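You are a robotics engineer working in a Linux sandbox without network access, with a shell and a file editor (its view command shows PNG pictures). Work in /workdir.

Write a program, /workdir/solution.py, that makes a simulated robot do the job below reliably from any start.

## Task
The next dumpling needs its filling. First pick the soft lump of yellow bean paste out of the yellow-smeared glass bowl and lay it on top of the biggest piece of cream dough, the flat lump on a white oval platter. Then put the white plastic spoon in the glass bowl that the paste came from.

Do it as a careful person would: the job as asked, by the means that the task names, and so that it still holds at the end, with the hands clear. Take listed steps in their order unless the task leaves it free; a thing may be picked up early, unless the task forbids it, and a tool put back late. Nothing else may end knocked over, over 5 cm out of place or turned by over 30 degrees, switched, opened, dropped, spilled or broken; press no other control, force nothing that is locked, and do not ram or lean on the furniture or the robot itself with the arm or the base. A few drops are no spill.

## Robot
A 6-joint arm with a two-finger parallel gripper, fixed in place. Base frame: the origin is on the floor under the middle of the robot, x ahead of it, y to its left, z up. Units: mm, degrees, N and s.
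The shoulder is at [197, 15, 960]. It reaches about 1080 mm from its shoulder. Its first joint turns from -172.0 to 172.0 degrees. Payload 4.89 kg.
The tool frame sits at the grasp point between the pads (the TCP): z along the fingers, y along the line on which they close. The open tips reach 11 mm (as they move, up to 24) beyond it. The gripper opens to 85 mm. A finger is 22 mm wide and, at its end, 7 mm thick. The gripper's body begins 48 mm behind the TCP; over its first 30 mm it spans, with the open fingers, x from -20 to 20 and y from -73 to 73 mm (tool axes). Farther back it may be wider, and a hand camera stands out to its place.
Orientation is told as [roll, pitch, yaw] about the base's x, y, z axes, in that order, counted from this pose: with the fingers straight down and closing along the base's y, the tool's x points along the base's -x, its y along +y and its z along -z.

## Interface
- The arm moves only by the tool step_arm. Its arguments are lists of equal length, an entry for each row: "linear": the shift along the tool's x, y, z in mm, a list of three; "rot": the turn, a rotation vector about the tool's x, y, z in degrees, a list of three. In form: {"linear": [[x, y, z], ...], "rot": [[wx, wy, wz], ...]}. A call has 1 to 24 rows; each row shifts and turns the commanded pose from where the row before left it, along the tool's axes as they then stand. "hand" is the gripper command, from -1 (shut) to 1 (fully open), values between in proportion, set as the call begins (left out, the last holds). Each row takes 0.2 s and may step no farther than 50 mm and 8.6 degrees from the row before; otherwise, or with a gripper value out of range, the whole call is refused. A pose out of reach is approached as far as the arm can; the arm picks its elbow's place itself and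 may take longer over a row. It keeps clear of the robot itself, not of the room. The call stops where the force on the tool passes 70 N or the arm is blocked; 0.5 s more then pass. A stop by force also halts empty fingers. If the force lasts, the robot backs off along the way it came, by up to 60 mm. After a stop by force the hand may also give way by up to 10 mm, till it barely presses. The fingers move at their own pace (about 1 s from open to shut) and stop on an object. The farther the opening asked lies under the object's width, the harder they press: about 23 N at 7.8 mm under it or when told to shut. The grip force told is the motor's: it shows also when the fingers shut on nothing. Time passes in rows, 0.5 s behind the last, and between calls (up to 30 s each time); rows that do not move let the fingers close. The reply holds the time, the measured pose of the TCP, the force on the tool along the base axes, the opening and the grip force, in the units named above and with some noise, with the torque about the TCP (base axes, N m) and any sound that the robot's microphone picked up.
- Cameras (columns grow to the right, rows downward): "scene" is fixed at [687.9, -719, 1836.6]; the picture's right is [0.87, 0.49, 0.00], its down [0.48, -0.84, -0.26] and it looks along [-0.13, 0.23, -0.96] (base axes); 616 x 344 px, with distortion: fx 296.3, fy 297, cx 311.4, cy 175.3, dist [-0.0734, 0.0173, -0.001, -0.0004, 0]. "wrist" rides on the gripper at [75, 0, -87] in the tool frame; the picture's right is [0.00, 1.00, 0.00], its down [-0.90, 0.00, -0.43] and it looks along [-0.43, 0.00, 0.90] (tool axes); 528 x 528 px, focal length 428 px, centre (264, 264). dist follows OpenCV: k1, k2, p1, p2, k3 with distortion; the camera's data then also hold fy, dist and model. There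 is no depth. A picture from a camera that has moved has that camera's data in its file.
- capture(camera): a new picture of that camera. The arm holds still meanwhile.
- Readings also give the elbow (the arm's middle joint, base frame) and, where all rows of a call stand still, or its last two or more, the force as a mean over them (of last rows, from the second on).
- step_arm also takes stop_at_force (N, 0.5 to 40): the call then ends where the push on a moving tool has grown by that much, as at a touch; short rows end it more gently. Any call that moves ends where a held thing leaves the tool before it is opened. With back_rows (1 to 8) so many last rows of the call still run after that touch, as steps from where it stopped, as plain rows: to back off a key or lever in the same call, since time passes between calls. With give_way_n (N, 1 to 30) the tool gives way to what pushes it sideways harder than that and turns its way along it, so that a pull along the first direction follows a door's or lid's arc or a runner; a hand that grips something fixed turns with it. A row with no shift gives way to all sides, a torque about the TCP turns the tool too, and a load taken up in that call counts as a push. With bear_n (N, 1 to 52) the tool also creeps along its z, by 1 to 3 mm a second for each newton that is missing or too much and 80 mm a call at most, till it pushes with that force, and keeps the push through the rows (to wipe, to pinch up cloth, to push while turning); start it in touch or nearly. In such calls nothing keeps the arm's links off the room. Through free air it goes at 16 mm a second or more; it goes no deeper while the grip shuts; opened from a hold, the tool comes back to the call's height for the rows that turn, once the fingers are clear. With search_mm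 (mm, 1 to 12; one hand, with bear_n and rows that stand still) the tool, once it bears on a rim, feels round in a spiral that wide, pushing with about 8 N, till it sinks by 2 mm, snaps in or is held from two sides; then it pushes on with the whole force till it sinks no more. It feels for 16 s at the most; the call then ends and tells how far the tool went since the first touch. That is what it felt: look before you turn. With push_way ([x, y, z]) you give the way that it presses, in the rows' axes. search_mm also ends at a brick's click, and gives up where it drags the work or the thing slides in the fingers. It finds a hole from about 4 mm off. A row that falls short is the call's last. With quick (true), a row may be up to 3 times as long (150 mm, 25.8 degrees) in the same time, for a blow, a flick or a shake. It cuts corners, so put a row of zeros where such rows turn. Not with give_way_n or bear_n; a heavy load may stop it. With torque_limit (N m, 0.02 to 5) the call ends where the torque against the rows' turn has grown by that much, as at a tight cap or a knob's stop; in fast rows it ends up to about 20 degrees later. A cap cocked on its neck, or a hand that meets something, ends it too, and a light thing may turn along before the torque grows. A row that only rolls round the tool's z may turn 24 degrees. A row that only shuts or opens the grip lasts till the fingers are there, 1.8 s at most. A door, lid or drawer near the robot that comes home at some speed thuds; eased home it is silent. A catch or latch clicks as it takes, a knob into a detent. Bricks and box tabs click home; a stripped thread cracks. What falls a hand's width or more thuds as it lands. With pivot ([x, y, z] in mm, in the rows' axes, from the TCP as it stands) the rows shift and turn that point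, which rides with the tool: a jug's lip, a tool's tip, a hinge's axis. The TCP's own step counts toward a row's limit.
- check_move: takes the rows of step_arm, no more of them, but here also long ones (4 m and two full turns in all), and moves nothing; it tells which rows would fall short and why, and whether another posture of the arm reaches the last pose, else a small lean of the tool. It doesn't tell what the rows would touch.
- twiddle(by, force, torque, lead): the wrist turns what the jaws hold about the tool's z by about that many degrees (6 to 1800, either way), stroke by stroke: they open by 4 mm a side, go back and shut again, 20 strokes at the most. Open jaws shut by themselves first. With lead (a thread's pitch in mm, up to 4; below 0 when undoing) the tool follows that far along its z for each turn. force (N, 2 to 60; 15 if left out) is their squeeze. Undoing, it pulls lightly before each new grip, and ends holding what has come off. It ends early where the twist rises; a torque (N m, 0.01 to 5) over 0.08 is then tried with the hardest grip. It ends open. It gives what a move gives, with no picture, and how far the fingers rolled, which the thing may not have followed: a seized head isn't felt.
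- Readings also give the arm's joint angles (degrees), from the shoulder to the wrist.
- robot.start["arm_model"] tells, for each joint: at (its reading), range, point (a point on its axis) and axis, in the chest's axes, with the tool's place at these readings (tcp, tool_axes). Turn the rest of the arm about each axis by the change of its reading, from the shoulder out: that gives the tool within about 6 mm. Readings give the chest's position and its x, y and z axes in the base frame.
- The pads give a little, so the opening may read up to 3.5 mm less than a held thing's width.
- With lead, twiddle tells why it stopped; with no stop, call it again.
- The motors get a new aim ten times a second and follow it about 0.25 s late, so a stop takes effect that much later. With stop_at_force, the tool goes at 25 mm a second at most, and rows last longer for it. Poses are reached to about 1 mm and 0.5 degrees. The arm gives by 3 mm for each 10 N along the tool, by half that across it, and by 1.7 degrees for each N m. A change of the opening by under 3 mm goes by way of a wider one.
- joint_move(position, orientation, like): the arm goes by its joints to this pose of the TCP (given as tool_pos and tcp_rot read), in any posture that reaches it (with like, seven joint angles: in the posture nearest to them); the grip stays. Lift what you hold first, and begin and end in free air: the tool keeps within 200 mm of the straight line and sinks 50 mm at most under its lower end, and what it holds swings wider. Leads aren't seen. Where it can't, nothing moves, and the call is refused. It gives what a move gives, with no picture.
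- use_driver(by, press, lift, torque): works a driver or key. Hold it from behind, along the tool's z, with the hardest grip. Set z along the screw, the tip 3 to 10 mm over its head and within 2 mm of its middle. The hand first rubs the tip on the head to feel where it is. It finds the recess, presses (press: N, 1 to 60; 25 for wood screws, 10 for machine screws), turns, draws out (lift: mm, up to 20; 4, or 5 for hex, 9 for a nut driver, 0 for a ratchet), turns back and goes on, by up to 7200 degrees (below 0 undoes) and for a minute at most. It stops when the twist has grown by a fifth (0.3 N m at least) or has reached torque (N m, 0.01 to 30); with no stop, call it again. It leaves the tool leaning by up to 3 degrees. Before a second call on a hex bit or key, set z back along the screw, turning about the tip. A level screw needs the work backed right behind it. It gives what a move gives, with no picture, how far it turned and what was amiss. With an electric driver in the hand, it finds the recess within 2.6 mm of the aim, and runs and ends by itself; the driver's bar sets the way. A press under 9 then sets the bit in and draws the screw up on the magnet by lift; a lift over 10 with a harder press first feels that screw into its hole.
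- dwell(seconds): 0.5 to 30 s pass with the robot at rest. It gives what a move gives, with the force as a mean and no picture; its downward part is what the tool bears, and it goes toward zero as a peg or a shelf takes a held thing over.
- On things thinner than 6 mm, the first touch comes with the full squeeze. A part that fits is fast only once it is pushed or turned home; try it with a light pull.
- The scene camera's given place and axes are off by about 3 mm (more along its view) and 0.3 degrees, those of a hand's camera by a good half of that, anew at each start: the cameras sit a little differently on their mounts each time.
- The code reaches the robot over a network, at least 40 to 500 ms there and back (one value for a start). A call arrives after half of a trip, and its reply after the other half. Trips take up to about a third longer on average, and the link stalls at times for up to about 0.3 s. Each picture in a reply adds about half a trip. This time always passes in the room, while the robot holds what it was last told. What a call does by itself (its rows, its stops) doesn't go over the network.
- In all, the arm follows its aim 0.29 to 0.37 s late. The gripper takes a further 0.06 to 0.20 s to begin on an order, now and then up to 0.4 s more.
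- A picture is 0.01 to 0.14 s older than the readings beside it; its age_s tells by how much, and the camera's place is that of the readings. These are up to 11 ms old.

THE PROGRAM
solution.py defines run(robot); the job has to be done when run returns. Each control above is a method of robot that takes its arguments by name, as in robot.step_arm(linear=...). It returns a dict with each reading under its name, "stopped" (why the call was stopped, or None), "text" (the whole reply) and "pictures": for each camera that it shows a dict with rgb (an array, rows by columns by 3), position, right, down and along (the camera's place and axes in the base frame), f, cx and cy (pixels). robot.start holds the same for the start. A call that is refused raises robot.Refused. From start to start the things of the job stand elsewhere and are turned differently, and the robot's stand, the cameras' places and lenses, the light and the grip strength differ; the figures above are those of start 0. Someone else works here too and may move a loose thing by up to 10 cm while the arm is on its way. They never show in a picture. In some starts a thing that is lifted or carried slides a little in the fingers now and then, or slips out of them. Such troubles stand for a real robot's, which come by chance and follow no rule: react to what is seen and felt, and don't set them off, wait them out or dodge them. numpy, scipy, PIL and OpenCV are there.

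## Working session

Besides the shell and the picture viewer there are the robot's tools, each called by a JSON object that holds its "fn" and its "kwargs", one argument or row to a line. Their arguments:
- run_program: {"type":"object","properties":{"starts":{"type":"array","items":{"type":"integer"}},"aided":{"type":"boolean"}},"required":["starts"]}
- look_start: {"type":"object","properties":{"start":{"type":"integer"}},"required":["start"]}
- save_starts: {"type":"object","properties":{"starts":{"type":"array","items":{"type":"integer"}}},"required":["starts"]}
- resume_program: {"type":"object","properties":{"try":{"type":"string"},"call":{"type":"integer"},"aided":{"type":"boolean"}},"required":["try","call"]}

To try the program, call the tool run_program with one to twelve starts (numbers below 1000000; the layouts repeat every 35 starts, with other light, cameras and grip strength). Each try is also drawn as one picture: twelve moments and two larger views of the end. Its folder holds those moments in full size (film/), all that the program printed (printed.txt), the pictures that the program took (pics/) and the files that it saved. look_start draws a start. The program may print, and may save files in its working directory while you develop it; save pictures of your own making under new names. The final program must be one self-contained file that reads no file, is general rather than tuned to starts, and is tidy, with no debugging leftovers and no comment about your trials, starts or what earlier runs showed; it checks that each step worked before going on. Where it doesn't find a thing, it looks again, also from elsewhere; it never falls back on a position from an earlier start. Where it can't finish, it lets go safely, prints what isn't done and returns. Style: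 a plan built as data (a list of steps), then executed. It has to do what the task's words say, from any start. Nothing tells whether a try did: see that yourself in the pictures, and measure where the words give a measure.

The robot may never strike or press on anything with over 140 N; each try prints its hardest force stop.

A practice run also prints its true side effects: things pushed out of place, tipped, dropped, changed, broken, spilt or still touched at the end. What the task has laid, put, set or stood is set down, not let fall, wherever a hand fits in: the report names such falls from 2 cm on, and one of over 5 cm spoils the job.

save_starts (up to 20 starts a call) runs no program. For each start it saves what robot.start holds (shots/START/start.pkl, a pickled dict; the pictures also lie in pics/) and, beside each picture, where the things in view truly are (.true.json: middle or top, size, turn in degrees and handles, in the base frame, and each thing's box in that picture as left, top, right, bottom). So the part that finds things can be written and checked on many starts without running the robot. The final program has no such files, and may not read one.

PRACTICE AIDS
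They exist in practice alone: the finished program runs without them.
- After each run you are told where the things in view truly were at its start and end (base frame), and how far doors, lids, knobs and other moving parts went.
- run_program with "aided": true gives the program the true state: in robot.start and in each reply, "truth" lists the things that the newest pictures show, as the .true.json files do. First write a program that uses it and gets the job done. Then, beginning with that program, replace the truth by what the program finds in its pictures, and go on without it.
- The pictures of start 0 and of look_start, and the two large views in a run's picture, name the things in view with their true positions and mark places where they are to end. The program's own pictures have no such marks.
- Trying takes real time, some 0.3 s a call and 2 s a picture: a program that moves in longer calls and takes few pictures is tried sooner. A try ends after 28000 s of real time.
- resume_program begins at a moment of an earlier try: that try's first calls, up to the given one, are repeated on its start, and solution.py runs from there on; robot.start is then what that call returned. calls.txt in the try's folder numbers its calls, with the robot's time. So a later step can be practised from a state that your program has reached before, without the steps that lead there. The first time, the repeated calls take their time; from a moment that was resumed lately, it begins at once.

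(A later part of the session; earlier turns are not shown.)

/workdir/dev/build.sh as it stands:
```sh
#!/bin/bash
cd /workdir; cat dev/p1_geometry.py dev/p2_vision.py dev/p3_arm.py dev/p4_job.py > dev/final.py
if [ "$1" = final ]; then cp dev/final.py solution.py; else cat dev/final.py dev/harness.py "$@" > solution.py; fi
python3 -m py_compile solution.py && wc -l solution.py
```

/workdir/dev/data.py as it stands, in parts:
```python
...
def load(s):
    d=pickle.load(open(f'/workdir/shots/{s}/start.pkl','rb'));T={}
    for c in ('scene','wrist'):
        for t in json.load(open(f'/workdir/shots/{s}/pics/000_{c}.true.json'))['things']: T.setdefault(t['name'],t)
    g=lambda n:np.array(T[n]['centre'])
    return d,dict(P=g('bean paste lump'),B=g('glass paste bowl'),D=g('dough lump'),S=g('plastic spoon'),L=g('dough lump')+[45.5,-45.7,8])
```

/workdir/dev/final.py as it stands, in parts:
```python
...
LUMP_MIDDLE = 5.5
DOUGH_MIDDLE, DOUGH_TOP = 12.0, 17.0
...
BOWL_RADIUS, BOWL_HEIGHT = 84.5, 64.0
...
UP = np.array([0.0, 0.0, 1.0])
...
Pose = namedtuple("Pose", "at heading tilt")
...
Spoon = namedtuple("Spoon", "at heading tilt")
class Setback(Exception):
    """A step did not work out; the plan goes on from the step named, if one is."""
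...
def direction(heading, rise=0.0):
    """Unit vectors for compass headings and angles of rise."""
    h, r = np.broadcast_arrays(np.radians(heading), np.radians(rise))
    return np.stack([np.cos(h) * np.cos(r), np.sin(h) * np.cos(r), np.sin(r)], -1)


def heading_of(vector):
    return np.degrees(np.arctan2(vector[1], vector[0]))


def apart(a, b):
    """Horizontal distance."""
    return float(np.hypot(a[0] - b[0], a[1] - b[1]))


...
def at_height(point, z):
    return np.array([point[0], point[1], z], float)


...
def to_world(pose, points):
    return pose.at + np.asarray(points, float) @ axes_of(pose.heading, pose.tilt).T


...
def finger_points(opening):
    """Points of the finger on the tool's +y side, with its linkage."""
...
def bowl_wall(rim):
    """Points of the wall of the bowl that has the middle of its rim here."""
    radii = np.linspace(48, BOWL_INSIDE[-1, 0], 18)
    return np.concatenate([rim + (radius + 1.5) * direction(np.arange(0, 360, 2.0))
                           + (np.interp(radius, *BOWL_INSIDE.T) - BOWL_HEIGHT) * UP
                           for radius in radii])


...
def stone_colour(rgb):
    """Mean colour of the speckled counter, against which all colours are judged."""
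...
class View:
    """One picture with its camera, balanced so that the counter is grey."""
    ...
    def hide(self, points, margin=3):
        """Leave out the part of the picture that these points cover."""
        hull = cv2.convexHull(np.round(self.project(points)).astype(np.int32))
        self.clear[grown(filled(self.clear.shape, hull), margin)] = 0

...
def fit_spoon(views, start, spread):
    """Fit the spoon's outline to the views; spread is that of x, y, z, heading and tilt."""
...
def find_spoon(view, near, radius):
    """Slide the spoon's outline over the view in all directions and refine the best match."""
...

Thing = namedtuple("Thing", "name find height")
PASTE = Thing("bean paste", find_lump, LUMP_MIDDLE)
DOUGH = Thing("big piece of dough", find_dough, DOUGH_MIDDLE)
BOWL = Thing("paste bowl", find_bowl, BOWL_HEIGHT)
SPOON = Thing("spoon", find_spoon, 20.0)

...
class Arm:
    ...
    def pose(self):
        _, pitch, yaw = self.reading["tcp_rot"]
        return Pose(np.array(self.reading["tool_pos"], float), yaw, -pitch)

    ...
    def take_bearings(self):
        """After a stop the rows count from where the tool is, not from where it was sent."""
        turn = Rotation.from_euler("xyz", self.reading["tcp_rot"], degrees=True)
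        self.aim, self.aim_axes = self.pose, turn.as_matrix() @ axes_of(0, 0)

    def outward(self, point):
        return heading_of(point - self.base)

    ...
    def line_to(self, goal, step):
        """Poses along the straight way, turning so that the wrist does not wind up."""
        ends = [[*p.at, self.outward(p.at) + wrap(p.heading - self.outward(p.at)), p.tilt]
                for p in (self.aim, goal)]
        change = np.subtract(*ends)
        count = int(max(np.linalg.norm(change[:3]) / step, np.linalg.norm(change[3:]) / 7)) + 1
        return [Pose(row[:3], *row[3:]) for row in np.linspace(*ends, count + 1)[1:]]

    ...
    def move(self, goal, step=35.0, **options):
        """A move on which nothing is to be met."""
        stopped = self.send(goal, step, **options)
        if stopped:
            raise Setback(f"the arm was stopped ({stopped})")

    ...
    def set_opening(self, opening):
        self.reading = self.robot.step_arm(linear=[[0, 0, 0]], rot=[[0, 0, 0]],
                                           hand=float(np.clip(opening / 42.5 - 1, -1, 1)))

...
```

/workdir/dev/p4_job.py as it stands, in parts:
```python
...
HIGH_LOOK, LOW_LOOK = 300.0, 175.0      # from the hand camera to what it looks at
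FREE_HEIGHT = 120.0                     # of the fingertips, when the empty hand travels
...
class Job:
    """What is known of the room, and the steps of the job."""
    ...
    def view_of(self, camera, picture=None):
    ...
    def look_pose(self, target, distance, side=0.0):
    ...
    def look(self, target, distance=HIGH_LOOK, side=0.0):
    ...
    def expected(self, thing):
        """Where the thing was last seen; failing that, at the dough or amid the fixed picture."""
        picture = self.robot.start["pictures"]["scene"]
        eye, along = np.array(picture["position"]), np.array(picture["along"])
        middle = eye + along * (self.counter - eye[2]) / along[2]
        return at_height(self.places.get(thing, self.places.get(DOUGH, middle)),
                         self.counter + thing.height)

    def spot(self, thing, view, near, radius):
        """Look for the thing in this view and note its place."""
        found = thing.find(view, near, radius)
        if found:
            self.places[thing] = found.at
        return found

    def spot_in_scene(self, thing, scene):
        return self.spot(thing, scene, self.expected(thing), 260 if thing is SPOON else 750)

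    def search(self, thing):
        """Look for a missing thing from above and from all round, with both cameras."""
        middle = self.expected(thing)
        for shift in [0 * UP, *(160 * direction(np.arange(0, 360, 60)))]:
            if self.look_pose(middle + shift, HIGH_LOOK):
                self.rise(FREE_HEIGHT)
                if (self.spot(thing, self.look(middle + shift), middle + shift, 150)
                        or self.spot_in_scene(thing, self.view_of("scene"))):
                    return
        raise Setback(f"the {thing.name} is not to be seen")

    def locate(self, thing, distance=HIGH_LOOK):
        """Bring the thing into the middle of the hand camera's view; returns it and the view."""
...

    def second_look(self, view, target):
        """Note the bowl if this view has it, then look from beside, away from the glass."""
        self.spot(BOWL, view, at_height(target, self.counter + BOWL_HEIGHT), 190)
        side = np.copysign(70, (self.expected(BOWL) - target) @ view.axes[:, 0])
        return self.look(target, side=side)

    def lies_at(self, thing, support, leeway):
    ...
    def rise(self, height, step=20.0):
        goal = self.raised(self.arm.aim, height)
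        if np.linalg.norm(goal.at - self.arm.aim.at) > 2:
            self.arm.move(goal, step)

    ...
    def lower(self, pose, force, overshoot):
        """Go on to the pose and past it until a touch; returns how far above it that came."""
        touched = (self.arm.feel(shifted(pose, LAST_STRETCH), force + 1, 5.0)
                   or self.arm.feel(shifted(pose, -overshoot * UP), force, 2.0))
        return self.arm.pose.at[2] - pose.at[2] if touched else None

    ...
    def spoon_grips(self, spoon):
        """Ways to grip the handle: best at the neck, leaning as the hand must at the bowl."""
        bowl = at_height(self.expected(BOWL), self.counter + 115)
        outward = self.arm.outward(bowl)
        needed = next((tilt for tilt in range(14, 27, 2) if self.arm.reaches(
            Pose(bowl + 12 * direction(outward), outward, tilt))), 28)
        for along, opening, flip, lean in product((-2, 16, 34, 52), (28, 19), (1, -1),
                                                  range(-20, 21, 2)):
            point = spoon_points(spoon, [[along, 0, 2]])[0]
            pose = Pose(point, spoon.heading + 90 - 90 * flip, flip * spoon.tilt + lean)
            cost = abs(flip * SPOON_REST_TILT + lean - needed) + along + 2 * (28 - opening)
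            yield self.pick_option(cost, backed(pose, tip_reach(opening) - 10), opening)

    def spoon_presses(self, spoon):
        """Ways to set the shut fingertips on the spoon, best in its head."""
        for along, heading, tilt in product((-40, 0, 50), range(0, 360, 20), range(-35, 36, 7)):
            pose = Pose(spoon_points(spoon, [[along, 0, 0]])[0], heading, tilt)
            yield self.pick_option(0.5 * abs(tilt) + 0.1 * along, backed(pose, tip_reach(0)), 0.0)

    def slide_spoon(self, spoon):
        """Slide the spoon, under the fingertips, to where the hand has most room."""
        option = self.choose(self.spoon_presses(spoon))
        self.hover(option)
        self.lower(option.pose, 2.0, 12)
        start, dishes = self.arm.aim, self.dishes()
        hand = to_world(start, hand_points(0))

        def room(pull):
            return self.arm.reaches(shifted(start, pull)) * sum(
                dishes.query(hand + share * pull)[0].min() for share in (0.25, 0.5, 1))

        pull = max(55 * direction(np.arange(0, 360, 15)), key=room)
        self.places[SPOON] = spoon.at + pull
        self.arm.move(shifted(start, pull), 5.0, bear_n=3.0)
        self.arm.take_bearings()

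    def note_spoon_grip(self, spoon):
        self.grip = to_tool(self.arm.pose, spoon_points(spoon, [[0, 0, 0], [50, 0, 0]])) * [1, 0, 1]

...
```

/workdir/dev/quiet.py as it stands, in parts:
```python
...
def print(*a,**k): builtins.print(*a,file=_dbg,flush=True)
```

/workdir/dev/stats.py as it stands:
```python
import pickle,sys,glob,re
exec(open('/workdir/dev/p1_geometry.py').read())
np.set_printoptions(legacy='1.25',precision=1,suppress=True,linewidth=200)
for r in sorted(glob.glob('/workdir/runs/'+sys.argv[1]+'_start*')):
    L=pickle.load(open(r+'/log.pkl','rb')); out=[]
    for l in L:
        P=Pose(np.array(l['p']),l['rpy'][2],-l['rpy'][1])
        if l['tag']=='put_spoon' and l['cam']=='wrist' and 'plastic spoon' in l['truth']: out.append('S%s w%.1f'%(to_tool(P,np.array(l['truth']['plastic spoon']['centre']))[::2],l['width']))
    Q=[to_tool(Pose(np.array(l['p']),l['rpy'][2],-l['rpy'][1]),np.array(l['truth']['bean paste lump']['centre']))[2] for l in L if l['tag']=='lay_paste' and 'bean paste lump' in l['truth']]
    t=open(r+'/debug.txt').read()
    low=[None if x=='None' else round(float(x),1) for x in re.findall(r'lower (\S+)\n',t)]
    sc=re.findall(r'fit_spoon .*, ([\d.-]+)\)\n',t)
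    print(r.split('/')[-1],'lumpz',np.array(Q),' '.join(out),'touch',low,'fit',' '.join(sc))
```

```bash
cd /workdir; for r in 016_start2 024_start4 025_start1 026_start6 027_start25; do grep -h "^SPOON_GRIP\|^SPOON_OPENING" runs/$r/solution.py; done; sed -i 's|    L=pickle.load(open(r+./log.pkl.,.rb.)); out=\[\]|    try: L=pickle.load(open(r+"/log.pkl","rb")); out=[]\n    except FileNotFoundError: continue|' dev/stats.py; python3 dev/stats.py "02[4567]" | cut -c1-170; for f in runs/02[4-7]*/debug.txt runs/04[045]*/debug.txt; do echo -n "$(echo $f | cut -d/ -f2): "; grep -A1 "PIC.*put_spoon" $f | grep "TRUE plastic" | awk '{printf "%s ", $NF}'; grep "PIC.*put_spoon" -B1 $f | grep -o "\] \[[^]]*\] w [0-9.]*" | tr '\n' ' '; echo; done
```

```text
SPOON_GRIP, SPOON_OPENING, SPOON_REST_TILT = 8.0, 28.0, 13.0
SPOON_GRIP, SPOON_OPENING, SPOON_REST_TILT = 2.0, 28.0, 13.0
SPOON_GRIP, SPOON_OPENING, SPOON_REST_TILT = 2.0, 28.0, 13.0
SPOON_GRIP, SPOON_OPENING, SPOON_REST_TILT = 2.0, 28.0, 13.0
SPOON_GRIP = [-2.0, 0.0, 2.0]           # on the neck, which stands highest over the platter
SPOON_OPENING, SPOON_REST_TILT = 28.0, 13.0
024_start4 lumpz [20.1 20.3 20.8] S[ 6.3 22.3] w9.8 touch [-0.6, None, 3.0, 2.7] fit 0.88 0.95 0.94 0.93 0.8 0.92
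025_start1 lumpz [20.6 20.5 20. ] S[ 6.5 20.8] w10.1 touch [1.8, None, 3.2, 4.0] fit 0.92 0.94 0.94 0.94 0.84 0.9
025_start11 lumpz [19.  19.2 19.1] S[-0.3 17.3] w11.0 touch [-1.4, None, -4.9, 6.5] fit 0.91 0.94 0.92 0.91 0.65 0.66
025_start14 lumpz [19.7 20.2 20. ] S[ 5.  19.9] w10.4 touch [3.2, None, 4.6, -0.3] fit 0.89 0.95 0.94 0.94 0.85 0.89
025_start2 lumpz [20.7 21.  21.5] S[12.5 20.7] w9.5 touch [4.9, None, 7.2, 0.7] fit 0.86 0.95 0.93 0.93 0.72 0.86
025_start20 lumpz [22.9 22.3 22.7] S[ 9.9 21.5] w9.7 touch [-2.1, None, 1.1, 5.4] fit 0.89 0.96 0.95 0.95 0.8 0.95
025_start24 lumpz [18.9 19.7 19.3] S[16.5 23.2] w8.7 touch [2.3, None, 6.2, -1.7] fit 0.92 0.95 0.94 0.93 0.69 0.84
025_start44 lumpz [20.7 20.2 20.3] S[ 2.8 18.9] w10.2 touch [-1.4, None, -0.1, 4.0] fit 0.86 0.95 0.92 0.93 0.58 0.88
025_start45 lumpz [23.3 23.1 24.1] S[10.5 22.4] w9.1 touch [0.5, None, 4.0, 1.8] fit 0.92 0.94 0.93 0.92 0.74 0.88
025_start5 lumpz [20.9 21.4 21.1] S[11.5 20.6] w9.2 touch [1.8, None, 0.4, 3.7] fit 0.88 0.96 0.94 0.94 0.78 0.88
025_start8 lumpz [19.8 19.9 19.2] S[ 6.2 22. ] w10.1 touch [0.7, None, 4.1, 3.4] fit 0.91 0.95 0.94 0.93 0.71 0.84
026_start13 lumpz [20.1 20.2 19.8] S[10.2 20.7] w9.5 touch [1.6, None, 3.2, 1.4] fit 0.88 0.95 0.92 0.94 0.6 0.85
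026_start15 lumpz [20.6 20.  20. ] S[ 2.7 20.1] w10.5 touch [-0.8, None, 0.5, 5.1] fit 0.88 0.94 0.92 0.94 0.49 0.9
026_start17 lumpz [20.7 20.3 19.8] S[ 8.7 19.9] w9.7 touch [2.1, None, 3.2, 2.4] fit 0.86 0.91 0.91 0.92 0.61 0.88
026_start21 lumpz [20.  20.5 20.5] S[ 7.8 18.9] w10.0 touch [0.4, None, 1.2, 1.6] fit 0.86 0.96 0.94 0.94 0.52 0.87
026_start22 lumpz [20.  20.3 20.5] S[ 5.5 22.2] w9.9 touch [1.8, None, 4.2, 3.9] fit 0.82 0.94 0.93 0.94 0.62 0.9
026_start23 lumpz [20.1 20.5 20.6] S[ 4.7 21.3] w10.3 touch [-1.5, None, -0.6, 6.5] fit 0.86 0.95 0.93 0.92 0.56 0.9
026_start6 lumpz [20.5 20.4 20.4] S[ 3.7 20. ] w10.5 touch [0.8, None, 1.5, 2.3] fit 0.88 0.94 0.93 0.93 0.66 0.92
026_start9 lumpz [20.2 20.6 20.7] S[ 7.  19.3] w10.2 touch [3.2, None, 3.9, 1.9] fit 0.86 0.95 0.92 0.92 0.53 0.85
027_start25 lumpz [20.1 74.1 72.6 20.1 19.4 20. ] S[134.5 102.3] w0.0 touch [0.6, -0.7, None, -2.3, 40.1] fit 0.85 0.95 0.93 0.93 0.38 0.37 0.99 0.93 0.63 0.92 0.58 0.93 
027_start26 lumpz [20.2 75.3 71.4 22.  21.7 21.7] S[ 39.2 139.1] w0.2 S[ -2.2 255.9] w0.2 S[ 98.5 246.3] w0.2 S[-1.1 21. ] w11.1 S[-4.3 10.3] w11.1 touch [-1.4, 0.7, None
027_start28 lumpz [96.4]  touch [-2.4] fit 0.88
027_start31 lumpz [19.9 76.9 74.6 18.1 18.2 18.5] S[ 86.1 128.1] w0.0 S[ 2.6 24.6] w10.9 touch [2.5, 0.1, None, 1.4, 7.7, 6.6] fit 0.82 0.92 0.91 0.91 0.84 0.94 0.98 0.98
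024_start4: 11 ] [-0.2, -10.0, -47.9] w 9.8 
025_start1: 6 ] [-0.1, 5.1, -53.2] w 10.1 
025_start10: 5 ] [0.0, 5.1, -46.4] w 9.5 
025_start11: 12 ] [0.2, -25.1, -49.1] w 11.0 
025_start14: 7 ] [-0.3, 4.7, -43.2] w 10.4 
025_start2: 8 ] [0.0, -16.0, -48.1] w 9.5 
025_start20: 4 ] [0.0, -1.1, -45.5] w 9.7 
025_start24: 8 ] [0.0, 4.9, -50.9] w 8.7 
025_start44: 11 ] [-0.1, -15.9, -51.4] w 10.2 
025_start45: 6 ] [-0.1, 5.0, -46.0] w 9.1 
025_start5: 14 ] [-0.2, -16.4, -49.3] w 9.2 
025_start8: 5 ] [-0.3, -1.0, -50.1] w 10.1 
026_start13: 6 ] [0.1, 5.2, -53.5] w 9.5 
026_start15: 5 ] [-0.2, -1.0, -44.4] w 10.5 
026_start17: 6 ] [0.1, 5.0, -50.6] w 9.7 
026_start21: 12 ] [0.0, -16.3, -48.4] w 10.0 
026_start22: 6 ] [0.0, 2.0, -49.2] w 9.9 
026_start23: 8 ] [-0.1, -6.9, -49.7] w 10.3 
026_start6: 6 ] [-0.1, 2.1, -55.1] w 10.5 
026_start9: 11 ] [-0.3, -16.3, -51.5] w 10.2 
027_start25: 6 ] [0.0, -18.9, -46.0] w 0.0 
027_start26: 177 171 15 ] [-0.2, 4.8, -51.0] w 0.2 ] [-0.2, 4.7, -51.0] w 0.2 ] [-0.3, -4.0, -51.9] w 0.2 ] [-0.3, -4.0, -52.0] w 11.1 ] [0.1, -3.8, -51.7] w 11.1 
027_start28: 
027_start29: 
027_start30: 4 ] [0.1, -0.9, -49.0] w 0.0 
027_start31: 6 14 ] [-0.3, -10.2, -47.5] w 0.0 ] [-0.1, -10.1, -47.6] w 10.9 
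040_start20: 6 ] [0.2, -0.9, -45.4] w 0.0 
040_start25: 6 7 ] [0.0, -19.2, -46.1] w 0.0 ] [-0.2, -19.1, -46.4] w 10.1 
040_start28: 
040_start29: 4 11 ] [0.0, -6.9, -50.9] w 0.0 ] [0.1, -6.8, -50.7] w 10.5 
040_start30: 13 4 ] [0.0, -0.9, -49.0] w 0.0 ] [0.2, -1.3, -49.3] w 11.7 
040_start33: 
044_start10: 6 ] [0.1, 4.7, -46.6] w 0.0 
044_start25: 6 9 ] [-0.2, -19.2, -45.8] w 0.0 ] [0.2, -19.3, -45.9] w 8.6 
044_start28: 6 4 ] [0.0, -6.7, -50.5] w 0.0 ] [-0.2, -6.9, -50.7] w 11.6 
044_start33: 7 ] [0.0, -15.9, -49.0] w 0.2 
045_start10: 22 ] [0.3, 4.9, -46.4] w 11.5 
045_start20: 
045_start33: 9 ] [-0.2, -15.9, -49.1] w 11.0 
```

```bash
cd /workdir; sed -n '/DROP bean/,/DROP spoon/p' runs/045_start10/debug.txt | grep -v "find_rims\|spot (\|look/move\|PIC\|rise/" | cut -c1-190 | head -75
```

```text
PRINT DROP bean paste 0.62 [ 693.9 -301.7  892.6]
PRINT lay paste: forced
      TRUE bean paste lump [692.0, -295.0, 811.0] None None
       find_lump (array([ 689.8, -296.8,  882.8]), 18, '->', None, None)
PRINT lay paste: the bean paste is not in the hand
PRINT check paste: the paste does not lie on the dough
       find_lump (array([ 690.3, -294.9,  805.6]), 25, '->', (array([ 690.7, -295.9,  805.6]),), array([29. , 23.1]))
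       crossing (array([ 690. , -294.8,  808.2]), 0.7744108291961357)
       choose (0.9, (array([ 690. , -294.8,  826.9]), 6.0, 0.0), 32.6, 18.07361124143199, 'counter', 800.1)
41 t=71.5 grip_paste/hover/set_opening 1 {'hand': -0.23} [710.6, -227.3, 1003.3] [-0.1, 5.2, -24.8] w 32.7 0.1 F [0.8, 0.3, -0.5]  
42 t=73.7 grip_paste/hover/move/send 7 {} [690.2, -297.2, 945.6] [0.1, 0.1, 6.2] w 32.7 0.1 F [0.2, -0.1, 0.1]  
43 t=77.1 grip_paste/hover/feel/send 13 {'stop_at_force': 4.0} [689.7, -296.1, 891.0] [0.1, 0.1, 6.2] w 32.7 0.0 F [0.3, 0.1, 0.2]  
       find_lump (array([ 690. , -294.8,  808.2]), 10, '->', (array([ 690.4, -295.1,  808.2]),), array([30.5, 21.3]))
45 t=80.5 grip_paste/lower/feel/send 13 {'stop_at_force': 3.5} [689.4, -295.5, 840.1] [0.1, 0.1, 6.2] w 32.7 0.0 F [0.0, 0.6, 0.1]  
46 t=82.3 grip_paste/lower/feel/send 16 {'stop_at_force': 2.5} [689.6, -296.7, 833.2] [0.1, 0.1, 6.2] w 32.7 0.0 F [-0.3, 0.9, 0.2] stopped in row 6: the force on the tool changed by as much
       lower 6.250120699306308
47 t=83.7 grip_paste/move/send 3 {} [689.6, -296.6, 836.4] [0.1, 0.1, 6.2] w 32.7 0.1 F [-0.1, -0.3, 0.3]  
48 t=85.0 grip_paste/close_softly/set_opening 1 {'hand': -0.53} [689.6, -296.5, 836.5] [-0.4, 0.1, 6.2] w 19.8 0.1 F [0.0, 0.6, -0.1]  
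49 t=86.2 grip_paste/close_softly/set_opening 1 {'hand': -0.32} [689.6, -296.5, 836.5] [-0.4, 0.1, 6.2] w 28.8 0.1 F [0.1, -0.2, 0.0]  
50 t=87.3 grip_paste/close_softly/set_opening 1 {'hand': -0.57} [689.6, -296.5, 836.6] [-0.4, 0.1, 6.2] w 17.9 0.3 F [0.0, -0.2, 0.1]  
       find_lump (array([ 690.4, -294.9,  880.4]), 18, '->', None, None)
PRINT lay paste: the bean paste is not in the hand
PRINT check paste: the paste does not lie on the dough
       find_lump (array([ 690.2, -296.4,  805.6]), 25, '->', (array([ 690.7, -297.2,  805.6]),), array([29.2, 23.2]))
       crossing (array([ 690. , -296.3,  807.7]), 0.7546905864818855)
       choose (15.8, (array([ 693.5, -296.1,  828.5]), 3.0, -15.0), 32.3, 16.71057693304284, 'counter', 800.1)
60 t=99.5 grip_paste/hover/set_opening 1 {'hand': -0.24} [713.6, -227.6, 999.5] [-0.2, 5.1, -25.3] w 32.8 0.0 F [-0.3, 0.3, -0.2]  
61 t=101.7 grip_paste/hover/move/send 7 {} [721.6, -293.9, 944.6] [-0.1, 15.2, 3.0] w 32.8 0.0 F [-0.8, 0.9, 0.6]  
62 t=105.2 grip_paste/hover/feel/send 14 {'stop_at_force': 4.0} [706.6, -296.0, 890.1] [-0.1, 15.2, 3.0] w 32.8 0.1 F [-0.4, 0.6, 0.0]  
       find_lump (array([ 690. , -296.3,  807.7]), 10, '->', (array([ 690.1, -296.4,  807.7]),), array([29.4, 21.2]))
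64 t=108.5 grip_paste/lower/feel/send 12 {'stop_at_force': 3.5} [691.5, -295.9, 840.1] [-0.1, 15.2, 3.0] w 32.8 0.0 F [0.5, 0.4, 0.4]  
65 t=110.6 grip_paste/lower/feel/send 16 {'stop_at_force': 2.5} [693.6, -295.9, 831.1] [-0.1, 15.2, 3.0] w 32.8 0.1 F [1.0, -0.6, 0.7] stopped in row 8: the force on the tool changed by as m
       lower 2.5912240690249746
66 t=111.9 grip_paste/move/send 3 {} [693.6, -296.0, 833.2] [-0.1, 15.2, 3.0] w 32.8 0.1 F [0.4, 0.5, 0.4]  
67 t=113.7 grip_paste/close_softly/set_opening 1 {'hand': -0.56} [693.6, -296.0, 833.4] [-0.1, 15.2, 3.0] w 18.6 0.2 F [0.0, -0.1, 0.6] stopped in row 1: the held thing left the tool; the co
68 t=114.8 grip_paste/close_softly/set_opening 1 {'hand': -0.35} [693.6, -296.1, 833.4] [-0.1, 15.2, 3.0] w 27.1 0.0 F [-0.1, -0.6, 0.6]  
69 t=116.0 grip_paste/close_softly/set_opening 1 {'hand': -0.61} [693.6, -296.0, 833.4] [-0.1, 15.2, 3.0] w 16.4 0.1 F [-0.2, 0.7, 0.7]  
       find_lump (array([ 709.3, -296. ,  883. ]), 18, '->', None, None)
PRINT lay paste: the bean paste is not in the hand
PRINT check paste: the paste does not lie on the dough
       find_lump (array([ 690.6, -295.2,  805.6]), 25, '->', (array([ 691.2, -296.2,  805.6]),), array([34.4, 19.5]))
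       crossing (array([ 690.4, -295.1,  808. ]), 0.9142253128302749)
       choose (15.8, (array([ 687. , -295.3,  828.9]), 3.0, 15.0), 28.7, 13.01797356605425, 'counter', 800.1)
79 t=128.6 grip_paste/hover/set_opening 1 {'hand': -0.32} [712.1, -228.6, 1003.9] [0.1, 5.0, -24.8] w 29.3 0.0 F [0.5, 0.4, -0.5]  
80 t=130.8 grip_paste/hover/move/send 7 {} [661.7, -296.6, 948.2] [-0.3, -15.0, 3.1] w 29.3 0.0 F [0.1, -0.7, -0.9]  
81 t=134.3 grip_paste/hover/feel/send 14 {'stop_at_force': 4.0} [672.0, -295.6, 890.2] [-0.3, -15.0, 3.1] w 29.3 0.0 F [0.3, -0.1, 0.1]  
       find_lump (array([ 690.4, -295.1,  808. ]), 10, '->', (array([ 692.1, -295.5,  808. ]),), array([38.5, 17.1]))
83 t=137.8 grip_paste/lower/feel/send 13 {'stop_at_force': 3.5} [688.7, -295.5, 840.6] [-0.3, -15.0, 3.1] w 29.3 0.1 F [0.2, 0.0, -0.1]  
84 t=139.8 grip_paste/lower/feel/send 16 {'stop_at_force': 2.5} [688.5, -295.1, 832.7] [-0.3, -15.0, 3.1] w 29.3 0.1 F [0.4, 1.3, -0.3] stopped in row 7: the force on the tool changed by as 
       lower 3.7639546439984315
85 t=141.1 grip_paste/move/send 3 {} [688.5, -295.4, 834.7] [0.3, -15.0, 2.9] w 29.3 0.1 F [-0.4, 0.1, 0.0]  
86 t=142.7 grip_paste/close_softly/set_opening 1 {'hand': -0.65} [688.4, -295.3, 834.6] [0.3, -15.0, 3.0] w 15.2 0.4 F [-1.0, 0.4, 0.0]  
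87 t=144.1 grip_paste/close_softly/set_opening 1 {'hand': -0.43} [688.5, -295.3, 834.6] [0.3, -15.0, 2.9] w 24.5 0.0 F [0.6, -0.5, 0.5]  
88 t=149.8 grip_paste/close_softly/set_opening 1 {'hand': -0.69} [688.4, -295.3, 834.6] [0.3, -15.0, 2.9] w 13.5 0.1 F [-0.2, 1.5, 0.7]  
      TRUE bean paste lump [674.0, -295.0, 880.0] None None
       find_lump (array([ 674.4, -295.4,  880.6]), 18, '->', (array([ 669.3, -295.2,  880.6]),), array([39. , 13.9]))
      TRUE bean paste lump [688.0, -213.0, 864.0] None None
       choose (20.9, (array([ 671.5, -202.3,  845.1]), 62.9, 15.0), 22.5, None, 'counter', 800.1)
93 t=158.8 lay_paste/move/send 15 {} [670.6, -202.1, 885.0] [0.1, -15.4, 62.7] w 13.5 0.6 F [-0.2, -0.1, 0.8]  
      TRUE bean paste lump [672.0, -199.0, 862.0] None None
       find_lump (array([ 670. , -203.2,  862.9]), 18, '->', (array([ 670.1, -202.9,  862.9]),), array([40.1, 13.1]))
95 t=161.3 lay_paste/lower/feel/send 8 {'stop_at_force': 2.5} [671.3, -203.1, 857.4] [0.1, -15.4, 62.7] w 13.5 0.1 F [-0.1, 0.2, -0.5]  
96 t=163.8 lay_paste/lower/feel/send 9 {'stop_at_force': 1.5} [671.1, -203.0, 844.3] [0.1, -15.4, 62.7] w 13.5 0.6 F [-0.1, 0.2, 1.3]  
       lower None
97 t=165.2 lay_paste/release/set_opening 1 {'hand': -0.47} [671.2, -203.0, 844.3] [0.1, -15.4, 62.7] w 22.3 0.1 F [0.7, -0.2, 0.6]  
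      TRUE bean paste lump [672.0, -199.0, 822.0] None None
       fit_spoon (1, (array([ 788.3, -228.1,  819.6]), 5.2, 2.8), 0.93)
       fit_spoon (2, (array([ 786.8, -227.7,  825. ]), 6.2, 12.5), 0.94)
       choose (-1.0, (array([ 781.5, -228.3,  839.9]), 6.2, 12.5), 28, None, 'counter', 800.1)
106 t=180.0 grip_spoon/hover/set_opening 1 {'hand': -0.34} [799.4, -158.0, 1019.2] [-0.1, 4.8, -17.4] w 28.4 0.0 F [0.1, 0.3, -0.2]  
107 t=182.1 grip_spoon/hover/move/send 7 {} [761.1, -232.0, 949.0] [0.0, -12.7, 6.4] w 28.4 0.1 F [0.9, 1.0, -0.3]  
108 t=185.3 grip_spoon/hover/feel/send 12 {'stop_at_force': 4.0} [770.2, -231.3, 904.0] [0.0, -12.6, 6.4] w 28.4 0.1 F [-0.6, 0.6, 0.1]  
       fit_spoon (1, (array([ 787.6, -227.7,  824.7]), 6.6, 12.5), 0.92)
110 t=188.9 grip_spoon/lower/feel/send 13 {'stop_at_force': 3.5} [781.7, -230.6, 855.4] [0.0, -12.6, 6.4] w 28.4 0.0 F [0.0, -0.6, -0.1]  
111 t=191.6 grip_spoon/lower/feel/send 15 {'stop_at_force': 2.5} [782.5, -228.3, 838.7] [0.0, -12.6, 6.4] w 28.4 0.1 F [-0.4, -0.4, 0.7] stopped in row 11: the force on the tool changed by a
```

```bash
cd /workdir; cat dev/exp_head.py; tail -30 runs/043_start28/solution.py; grep -n "DROP spoon" -B3 runs/045_start20/debug.txt runs/045_start10/debug.txt | cut -c1-150; sed -n 76,80p runs/045_start20/calls.txt
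```

```text
import pickle
def mk(robot,n):
    s=pickle.load(open(f'/workdir/shots/{n}/start.pkl','rb')) if False else None
    class A(Arm):
        def __init__(s,robot):
            s.robot=robot; s.reading=robot.start; s.base=np.array([0,0,960.]); s.take_bearings()
    return A(robot)
LOG=[]
def cap(robot,arm,tag,name='bean paste lump'):
    r=robot.capture(camera='wrist')
    t=[t['centre'] for t in r['truth'] if t['name']==name]
    print(tag,'t',arm.reading['time_s'],'w',arm.opening,arm.reading['grip_force'],'true',t,'tool',np.round(to_tool(arm.pose,np.array(t[0],float)),1) if t else None)
    LOG.append(dict(tag=tag,pic=r['pictures']['wrist'])); pickle.dump(LOG,open('log.pkl','wb'))
SLEEP=0.16; ASKS=[19.8]
import pickle,time,numpy as np
def run(robot):
    L=[]; T=[robot.start['time_s']]
    def so(w):
        r=robot.step_arm(linear=[[0,0,0]],rot=[[0,0,0]],hand=w/42.5-1)
        print('%.1f %+.1f %.1f %.1fs %s'%(w,r['grip_width']-w,r['grip_force'],r['time_s']-T[0],'STOP' if r['stopped'] else '-'),end=' | '); T[0]=r['time_s']
    def mv(lin):
        r=robot.step_arm(linear=lin,rot=[[0,0,0]]*len(lin)); print('%.1f %.1f %s'%(r['grip_width'],r['grip_force'],r['stopped'] or '-'),end=' | ')
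    time.sleep(SLEEP)
    for w in ASKS: so(w)
    mv([[0,0,-10]]*8)
    L.append(dict(tag=str(ASKS),pic=robot.capture(camera='wrist')['pictures']['wrist']))
    for k in range(2):
        mv([[25,0,0]]*4+[[0,0,0]]*2+[[0,25,-10]]*3+[[0,0,0]]*2+[[-25,0,0]]*4+[[0,-25,10]]*3); time.sleep(8)
    mv([[0,0,0]])
    L.append(dict(tag=str(ASKS),pic=robot.capture(camera='wrist')['pictures']['wrist']))
    pickle.dump(L,open('log.pkl','wb'))
runs/045_start20/debug.txt-138-76 t=144.3 put_spoon/locate/move/send 15 {} [704.1, -561.7, 936.5] [0.0, -3.2, -36.0] w 9.8 43.4 F [0.1, -0.7, -0.5]  
runs/045_start20/debug.txt-139-77 t=145.5 put_spoon/locate/set_opening 1 {'hand': -0.49} [704.2, -561.7, 936.5] [0.0, -3.2, -36.0] w 22.6 0.1 F [0.3, 
runs/045_start20/debug.txt-140-78 t=146.8 put_spoon/locate/set_opening 1 {'hand': -1.0} [704.2, -561.7, 936.5] [0.0, -3.2, -36.0] w 0.1 35.4 F [0.4, 0
runs/045_start20/debug.txt:141:PRINT DROP spoon 0.78 [ 704.2 -561.7  936.5]
--
runs/045_start10/debug.txt-204-116 t=201.3 put_spoon/locate/move/send 12 {} [652.7, -444.8, 935.4] [-0.2, -0.8, -28.9] w 11.5 37.5 F [0.4, 0.2, 0.4]  
runs/045_start10/debug.txt-205-117 t=202.7 put_spoon/locate/set_opening 1 {'hand': -0.45} [652.8, -444.7, 935.4] [-0.2, -0.8, -28.8] w 23.2 0.2 F [-0.
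runs/045_start10/debug.txt-206-118 t=204.1 put_spoon/locate/set_opening 1 {'hand': -1.0} [652.8, -444.7, 935.4] [-0.2, -0.8, -28.8] w 0.0 29.0 F [0.0,
runs/045_start10/debug.txt:207:PRINT DROP spoon 0.66 [ 652.8 -444.7  935.4]
76 144.3 s step_arm
77 145.5 s step_arm
78 146.8 s step_arm
79 148.2 s step_arm
80 149.7 s step_arm
```

```bash
cd /workdir; python3 - <<'E'
def sub(path, a, b):
    s=open(path).read(); assert s.count(a)==1,(path,a,s.count(a)); open(path,'w').write(s.replace(a,b))
p='dev/p4_job.py'
sub(p,'product((-2, 16, 34, 52), (28, 19)','product((2, 18, 34, 52), (28, 19)')
sub(p,'''    def spot_in_scene(self, thing, scene):
        return self.spot(thing, scene, self.expected(thing), 450 if thing is SPOON else 750)
'''.replace('450','260'),'''    def spot_in_scene(self, thing, scene):
        return self.spot(thing, scene, self.expected(thing), thing.range)

    def spot_by_hand(self, thing, near, radius):
        if not self.look_pose(near, HIGH_LOOK):
            return None
        self.rise(FREE_HEIGHT)
        return self.spot(thing, self.look(near), near, radius)
''')
sub(p,'''        """Look for a missing thing from above and from all round, with both cameras."""
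        middle = self.expected(thing)
        for shift in [0 * UP, *(160 * direction(np.arange(0, 360, 60)))]:
            if self.look_pose(middle + shift, HIGH_LOOK):
                self.rise(FREE_HEIGHT)
                if (self.spot(thing, self.look(middle + shift), middle + shift, 150)
                        or self.spot_in_scene(thing, self.view_of("scene"))):
                    return
''','''        """Look for a missing thing from all round, and wherever the fixed camera hints at it."""
        middle = self.expected(thing)
        for shift in [0 * UP, *(160 * direction(np.arange(0, 360, 60)))]:
            if self.spot_by_hand(thing, middle + shift, 150):
                return
            hint = thing.find(self.view_of("scene"), middle, thing.range)
            if hint and self.spot_by_hand(thing, at_height(hint.at, middle[2]), 60):
                return
''')
sub(p,'''    def note_spoon_grip(self''','''    def uncover_spoon(self):
        """Slide the spoon out if only a part of it shows from under the bowl."""
        near, bowl = at_height(self.expected(SPOON), self.counter + 5), self.expected(BOWL)
        if apart(near, bowl) > 2 * BOWL_RADIUS:
            return
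        view = self.look(near + 30 * direction(heading_of(near - bowl)))
        if not find_spoon(view, near, 120):
            view.hide(bowl_wall(bowl))
            spoon = find_spoon(view, near, 120)
            if spoon:
                self.slide_spoon(spoon)

    def note_spoon_grip(self''')
sub(p,'''        self.rise(FREE_HEIGHT)
        spoon, view = self.locate(SPOON)
''','''        self.rise(FREE_HEIGHT)
        self.uncover_spoon()
        spoon, view = self.locate(SPOON)
''')
sub(p,'''        self.arm.take_bearings()

    def uncover''','''        self.arm.take_bearings()
        self.rise(FREE_HEIGHT)

    def uncover''')
sub(p,'self.lower(option.pose, 2.0, 12)','self.lower(option.pose, 2.0, 20)')
p='dev/p2_vision.py'
sub(p,'''"name find height")
PASTE = Thing("bean paste", find_lump, LUMP_MIDDLE)
DOUGH = Thing("big piece of dough", find_dough, DOUGH_MIDDLE)
BOWL = Thing("paste bowl", find_bowl, BOWL_HEIGHT)
SPOON = Thing("spoon", find_spoon, 20.0)''','''"name find height range")      # range: how far off it is sought
PASTE = Thing("bean paste", find_lump, LUMP_MIDDLE, 750)
DOUGH = Thing("big piece of dough", find_dough, DOUGH_MIDDLE, 750)
BOWL = Thing("paste bowl", find_bowl, BOWL_HEIGHT, 750)
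SPOON = Thing("spoon", find_spoon, 20.0, 260)''')
open('dev/spoondrop.py','w').write('''
# practice only: spoon alone, lost beside the bowl
PLAN=[s for s in PLAN if 'paste' not in s.name and s.name!='check again']
_look=Job.look; _dropped=set()
def _look2(self,target,distance=HIGH_LOOK,side=0.0):
    if self.held and self.held.name not in _dropped:
        _dropped.add(self.held.name)
        rs=np.random.default_rng(int(abs(sum(self.robot.start['tool_pos'])*10))+7)
        way=self.arm.line_to(self.look_pose(target,distance,side),5.); d=rs.uniform(*DROP_AT)
        self.arm.move(min(way,key=lambda p:abs(apart(p.at,target)-d)),25.)
        self.arm.set_opening(self.arm.opening+12); self.arm.set_opening(0)
        print('DROP',self.held.name,round(d),self.arm.pose.at); self.arm.take_bearings()
        raise Setback('forced')
    return _look(self,target,distance,side)
_look2.__name__='look'; Job.look=_look2
DROP_AT=(60,125)
''')
E
dev/build.sh dev/spoondrop.py; cat > /tmp/t31.py <<'E'
import sys,pickle,numpy as np,cv2
sys.path.insert(0,'/workdir/dev')
from final import *
np.set_printoptions(precision=1,suppress=True,linewidth=200)
L=pickle.load(open('/workdir/runs/045_start20/log.pkl','rb')); st=stone_colour(L[0]['pic']['rgb'])
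for k in (19,22):
    l=L[k]; v=View(l['pic'],st); pose=Pose(np.array(l['p'],float),l['rpy'][2],-l['rpy'][1])
    for side in (1,-1): v.hide(to_world(pose,finger_points(l['width'])*[1,side,1]))
    v.hide(bowl_wall(np.array([670,-621,864.])))
    f=find_spoon(v,np.array([704,-561,805.]),120); print(f, f and fit_spoon([v],f,(1,1,1,1,1))[1])
E
python3 /tmp/t31.py
```

```text
1162 solution.py
None None
None None
```

```bash
cd /workdir; cat > /tmp/t31.py <<'E'
import sys,pickle,numpy as np,cv2
sys.path.insert(0,'/workdir/dev')
import final
from final import *
np.set_printoptions(precision=1,suppress=True,linewidth=200)
f0=final.fit_spoon
def f1(*a):
    r=f0(*a); print('  rough',a[1],'->',r); return r
final.fit_spoon=f1
L=pickle.load(open('/workdir/runs/045_start20/log.pkl','rb')); st=stone_colour(L[0]['pic']['rgb'])
for k in (19,22):
    l=L[k]; v=View(l['pic'],st); pose=Pose(np.array(l['p'],float),l['rpy'][2],-l['rpy'][1])
    for side in (1,-1): v.hide(to_world(pose,finger_points(l['width'])*[1,side,1]))
    v.hide(bowl_wall(np.array([670,-621,864.])))
    f=find_spoon(v,np.array([704,-561,805.]),120); print(f)
    print(f0([v],Spoon(np.array([696,-563,805.]),-54,-2),(3,3,3,3,3)))
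E
python3 /tmp/t31.py
```

```text
  rough Spoon(at=array([ 704.2, -554.4,  805. ]), heading=320, tilt=14.0) -> (Spoon(at=array([ 701.2, -555.1,  803.5]), heading=np.float64(-43.84397573282712), tilt=np.float64(25.689458594980415)), 0.5019251505533854)
None
(Spoon(at=array([ 697.3, -563. ,  805.3]), heading=np.float64(-54.37129615282424), tilt=np.float64(-2.176407290428612)), 0.5394735336303711)
  rough Spoon(at=array([ 702.6, -556. ,  805. ]), heading=316, tilt=14.0) -> (Spoon(at=array([ 700.3, -556.3,  810.3]), heading=np.float64(-45.75517758956295), tilt=np.float64(25.67617417445706)), 0.5205004612604777)
None
(Spoon(at=array([ 698. , -561.3,  804.3]), heading=np.float64(-52.672260963059855), tilt=np.float64(-6.361908599104768)), 0.5766440629959106)
```

```bash
cd /workdir; python3 - <<'E'
def sub(path, a, b):
    s=open(path).read(); assert s.count(a)==1,(path,a,s.count(a)); open(path,'w').write(s.replace(a,b))
p='dev/p4_job.py'
sub(p,'''        """Note the bowl if this view has it, then look from beside, away from the glass."""
        self.spot(BOWL, view, at_height(target, self.counter + BOWL_HEIGHT), 190)
        side = np.copysign(70, (self.expected(BOWL) - target) @ view.axes[:, 0])
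        return self.look(target, side=side)
''','''        """Note the bowl if this view has it, then look from beside."""
        self.spot(BOWL, view, at_height(target, self.counter + BOWL_HEIGHT), 190)
        return self.look_past_glass(target, 70)
''')
sub(p,'''    def second_look(self''','''    def look_past_glass(self, target, side):
        """Look from beside the target, on the side away from the bowl."""
        across = direction(self.arm.outward(target) + 90)
        return self.look(target, side=np.copysign(side, (self.expected(BOWL) - target) @ across))

    def second_look(self''')
sub(p,'''        """Slide the spoon out if only a part of it shows from under the bowl."""
        near, bowl = at_height(self.expected(SPOON), self.counter + 5), self.expected(BOWL)
        if apart(near, bowl) > 2 * BOWL_RADIUS:
            return
        view = self.look(near + 30 * direction(heading_of(near - bowl)))
        if not find_spoon(view, near, 120):
            view.hide(bowl_wall(bowl))
            spoon = find_spoon(view, near, 120)
            if spoon:
                self.slide_spoon(spoon)
''','''        """Slide the spoon out if it lies under the bowl's overhang."""
        near, bowl = at_height(self.expected(SPOON), self.counter + 5), self.expected(BOWL)
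        if apart(near, bowl) < 2 * BOWL_RADIUS:
            view = self.look_past_glass(near, 110)
            view.hide(bowl_wall(bowl))
            spoon = find_spoon(view, near, 100)
            if spoon and apart(spoon.at, bowl) < BOWL_RADIUS + 10:
                self.slide_spoon(spoon)
''')
sub(p,'product((-40, 0, 50), range','product((-40, 0, 55), range')
E
dev/build.sh dev/spoondrop.py
```

```text
1164 solution.py
```

{"fn": "run_program", "kwargs": {
  "starts": [20,10,25,14,8,2],
  "aided": true
}}

```text
start 20: the program ran to its end; ended at 661 s after 270 calls; force stops 0; side effects: spoon was dropped, not set down; plastic spoon was let fall 9 cm into its place; picture: runs/046_start20/film.png
truly, at the start (base frame, mm): bean paste lump middle [706.0, -525.0, 805.0]; dough lump middle [712.0, -242.0, 810.0]; plastic spoon middle [824.0, -263.0, 823.0], turned -174.0 degrees; glass paste bowl middle [670.0, -621.0, 832.0], turned -136.0 degrees; dough piece middle [741.0, -245.0, 811.0]; dough piece middle [749.0, -263.0, 811.0]; oval platter middle [758.0, -288.0, 818.0], turned -151.0 degrees
truly, at the end (base frame, mm): bean paste lump middle [706.0, -524.0, 805.0]; dough lump middle [712.0, -242.0, 810.0]; plastic spoon middle [710.0, -564.0, 805.0], turned 174.0 degrees; glass paste bowl middle [670.0, -621.0, 832.0], turned -136.0 degrees; untied leaf parcel middle [775.0, -375.0, 811.0]; oval platter middle [758.0, -288.0, 818.0], turned -151.0 degrees; glass oil bowl middle [956.0, -544.0, 832.0], turned -135.0 degrees; dough piece middle [749.0, -263.0, 811.0]; dough piece middle [741.0, -245.0, 811.0]; rice bowl middle [1013.0, -417.0, 826.0], turned -135.0 degrees; leaf shred middle [1013.0, -511.0, 801.0];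 banana leaf middle [1009.0, -677.0, 801.0]; banana leaf middle [1028.0, -691.0, 808.0]
truly, parts that move: top island drawer unit drawer slides from 0 (shut) to 475 (open) mm: 0 at the start, 0 to 0 on the way, 0 at the end
DROP spoon 89 [ 712.8 -541.8  936.8]
put spoon: forced
put spoon: the spoon is not in the hand
grip spoon: the spoon lay too near a dish to be gripped
grip spoon: the spoon lay too near a dish to be gripped
grip spoon: the two views of the spoon disagree
grip spoon: the spoon lay too near a dish to be gripped
grip spoon: the spoon lay too near a dish to be gripped
grip spoon: the spoon lay too near a dish to be gripped
grip spoon: the spoon lay too near a dish to be gripped
grip spoon: the spoon lay too near a dish to be gripped
Not done: grip the spoon; lift it; put it in the paste bowl; see that it lies there

start 10: the program ran to its end; ended at 352 s after 158 calls; force stops 0; side effects: spoon was dropped, not set down; plastic spoon was let fall 10 cm into its place; picture: runs/046_start10/film.png
truly, at the start (base frame, mm): bean paste lump middle [671.0, -489.0, 805.0]; dough lump middle [677.0, -207.0, 810.0]; plastic spoon middle [788.0, -227.0, 823.0], turned -174.0 degrees; glass paste bowl middle [575.0, -539.0, 832.0], turned 18.0 degrees; leaf shred middle [512.0, -388.0, 801.0]; leaf shred middle [518.0, -397.0, 801.0]
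truly, at the end (base frame, mm): bean paste lump middle [678.0, -488.0, 807.0]; dough lump middle [677.0, -207.0, 810.0]; plastic spoon middle [635.0, -454.0, 805.0], turned 118.0 degrees; glass paste bowl middle [575.0, -539.0, 832.0], turned 18.0 degrees; leaf shred middle [518.0, -397.0, 801.0]; leaf shred middle [512.0, -388.0, 801.0]; untied leaf parcel middle [739.0, -339.0, 811.0]; oval platter middle [723.0, -252.0, 818.0], turned -151.0 degrees; dough piece middle [714.0, -228.0, 811.0]; untied leaf parcel middle [771.0, -310.0, 810.0]; dough piece middle [706.0, -209.0, 811.0]; glass oil bowl middle [921.0, -508.0, 832.0], turned -135.0 degrees; rice bowl middle [978.0, -381.0, 826.0], turned -135.0 degrees
truly, parts that move: top island drawer unit drawer slides from 0 (shut) to 475 (open) mm: 0 at the start, 0 to 0 on the way, 0 at the end
DROP spoon 94 [ 639.7 -469.4  930.6]
put spoon: forced
put spoon: the spoon is not in the hand
grip spoon: the spoon lay too near a dish to be gripped
grip spoon: the spoon lay too near a dish to be gripped
grip spoon: the spoon lay too near a dish to be gripped
grip spoon: the spoon lay too near a dish to be gripped
grip spoon: the spoon lay too near a dish to be gripped
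grip spoon: the spoon lay too near a dish to be gripped
grip spoon: the spoon lay too near a dish to be gripped
grip spoon: the spoon lay too near a dish to be gripped
Not done: grip the spoon; lift it; put it in the paste bowl; see that it lies there

start 25: the program ran to its end; ended at 126 s after 71 calls; force stops 0; side effects: spoon was dropped, not set down; plastic spoon was let fall 11 cm into its place; picture: runs/046_start25/film.png
truly, at the start (base frame, mm): bean paste lump middle [741.0, -560.0, 805.0]; dough lump middle [748.0, -277.0, 810.0]; plastic spoon middle [859.0, -298.0, 823.0], turned -174.0 degrees; glass paste bowl middle [726.0, -695.0, 832.0], turned 82.0 degrees; dough piece middle [776.0, -280.0, 811.0]; dough piece middle [784.0, -298.0, 811.0]; oval platter middle [793.0, -323.0, 818.0], turned -150.0 degrees
truly, at the end (base frame, mm): bean paste lump middle [741.0, -560.0, 805.0]; dough lump middle [748.0, -277.0, 810.0]; plastic spoon middle [755.0, -584.0, 805.0], turned 153.0 degrees; glass paste bowl middle [726.0, -695.0, 832.0], turned 82.0 degrees; untied leaf parcel middle [810.0, -410.0, 811.0]; untied leaf parcel middle [842.0, -380.0, 810.0]; oval platter middle [793.0, -323.0, 818.0], turned -150.0 degrees; glass oil bowl middle [992.0, -579.0, 832.0], turned -135.0 degrees; rice bowl middle [1049.0, -452.0, 826.0], turned -135.0 degrees; leaf shred middle [1049.0, -546.0, 801.0]; banana leaf middle [1045.0, -712.0, 801.0]; banana leaf middle [1063.0, -726.0, 808.0]
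truly, parts that move: top island drawer unit drawer slides from 0 (shut) to 475 (open) mm: 0 at the start, 0 to 0 on the way, 0 at the end
DROP spoon 120 [ 752.7 -576.6  936.7]
put spoon: forced
put spoon: the spoon is not in the hand
grip spoon: the two views of the spoon disagree
grip spoon: the two views of the spoon disagree
grip spoon: the two views of the spoon disagree
grip spoon: the two views of the spoon disagree
grip spoon: the two views of the spoon disagree
grip spoon: the two views of the spoon disagree
grip spoon: the two views of the spoon disagree
grip spoon: the two views of the spoon disagree
Not done: grip the spoon; lift it; put it in the paste bowl; see that it lies there

start 14: the program ran to its end; ended at 116 s after 51 calls; force stops 0; side effects: plastic spoon was let fall 5 cm into its place; picture: runs/046_start14/film.png
truly, at the start (base frame, mm): bean paste lump middle [741.0, -489.0, 805.0]; dough lump middle [748.0, -207.0, 810.0]; plastic spoon middle [859.0, -227.0, 823.0], turned -174.0 degrees; glass paste bowl middle [638.0, -539.0, 832.0], turned -151.0 degrees; leaf shred middle [583.0, -388.0, 801.0]; leaf shred middle [588.0, -397.0, 801.0]
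truly, at the end (base frame, mm): bean paste lump middle [741.0, -489.0, 805.0]; dough lump middle [748.0, -207.0, 810.0]; plastic spoon middle [648.0, -549.0, 832.0], turned 137.0 degrees; glass paste bowl middle [638.0, -539.0, 832.0], turned -151.0 degrees; untied leaf parcel middle [810.0, -339.0, 811.0]; untied leaf parcel middle [842.0, -309.0, 810.0]; oval platter middle [793.0, -252.0, 818.0], turned -150.0 degrees; glass oil bowl middle [992.0, -508.0, 832.0], turned -135.0 degrees; dough piece middle [784.0, -228.0, 811.0]; dinner plate middle [368.0, -749.0, 812.0], turned -135.0 degrees; dough piece middle [776.0, -209.0, 811.0]
truly, parts that move: top island drawer unit drawer slides from 0 (shut) to 475 (open) mm: 0 at the start, 0 to 0 on the way, 0 at the end
DROP spoon 61 [ 682.6 -505.   932. ]
put spoon: forced
put spoon: the spoon is not in the hand
Done: the paste lies on the dough and the spoon in the paste bowl.

start 8: the program ran to its end; ended at 138 s after 64 calls; force stops 0; side effects: none; picture: runs/046_start8/film.png
truly, at the start (base frame, mm): bean paste lump middle [706.0, -595.0, 805.0]; dough lump middle [712.0, -313.0, 810.0]; plastic spoon middle [824.0, -334.0, 823.0], turned -174.0 degrees; glass paste bowl middle [615.0, -672.0, 832.0], turned 162.0 degrees; leaf shred middle [547.0, -494.0, 801.0]; leaf shred middle [553.0, -503.0, 801.0]
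truly, at the end (base frame, mm): bean paste lump middle [706.0, -595.0, 805.0]; dough lump middle [712.0, -313.0, 810.0]; plastic spoon middle [624.0, -681.0, 831.0], turned 130.0 degrees; glass paste bowl middle [616.0, -672.0, 832.0], turned 162.0 degrees; leaf shred middle [553.0, -503.0, 801.0]; untied leaf parcel middle [775.0, -445.0, 811.0]; untied leaf parcel middle [806.0, -416.0, 810.0]; oval platter middle [758.0, -358.0, 818.0], turned -150.0 degrees; dinner plate middle [333.0, -856.0, 812.0], turned -135.0 degrees; glass oil bowl middle [956.0, -614.0, 832.0], turned -135.0 degrees; dough piece middle [749.0, -334.0, 811.0]; bean tub lid middle [534.0, -1050.0, 897.0], turned -135.0 degrees; dough piece middle [741.0, -315.0, 811.0]; bean tub middle [534.0, -1050.0, 850.0], turned -135.0 degrees
truly, parts that move: top island drawer unit drawer slides from 0 (shut) to 475 (open) mm: 0 at the start, 0 to 0 on the way, 0 at the end
DROP spoon 98 [ 672.9 -587.4  935.2]
put spoon: forced
put spoon: the spoon is not in the hand
grip spoon: the spoon lay too near a dish to be gripped
Done: the paste lies on the dough and the spoon in the paste bowl.

start 2: the program ran to its end; ended at 174 s after 81 calls; force stops 0; side effects: none; picture: runs/046_start2/film.png
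truly, at the start (base frame, mm): bean paste lump middle [777.0, -524.0, 805.0]; dough lump middle [783.0, -242.0, 810.0]; plastic spoon middle [894.0, -263.0, 823.0], turned -174.0 degrees; glass paste bowl middle [697.0, -717.0, 832.0], turned -106.0 degrees
truly, at the end (base frame, mm): bean paste lump middle [777.0, -524.0, 805.0]; dough lump middle [783.0, -242.0, 810.0]; plastic spoon middle [704.0, -724.0, 831.0], turned 132.0 degrees; glass paste bowl middle [697.0, -717.0, 832.0], turned -106.0 degrees; bean tub lid middle [605.0, -979.0, 897.0], turned -135.0 degrees; dinner plate middle [403.0, -785.0, 812.0], turned -135.0 degrees; bean tub middle [605.0, -979.0, 850.0], turned -135.0 degrees; untied leaf parcel middle [845.0, -374.0, 811.0]; starch tub lid middle [721.0, -1075.0, 897.0], turned -135.0 degrees; glass oil bowl middle [1027.0, -544.0, 832.0], turned -135.0 degrees; starch tub middle [721.0, -1075.0, 850.0], turned -135.0 degrees; untied leaf parcel middle [877.0, -345.0, 810.0]
truly, parts that move: top island drawer unit drawer slides from 0 (shut) to 475 (open) mm: 0 at the start, 0 to 0 on the way, 0 at the end
DROP spoon 94 [ 727.7 -628.6  929.9]
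put spoon: forced
put spoon: the spoon is not in the hand
grip spoon: the spoon lay too near a dish to be gripped
grip spoon: the spoon lay too near a dish to be gripped
Done: the paste lies on the dough and the spoon in the paste bowl.
```

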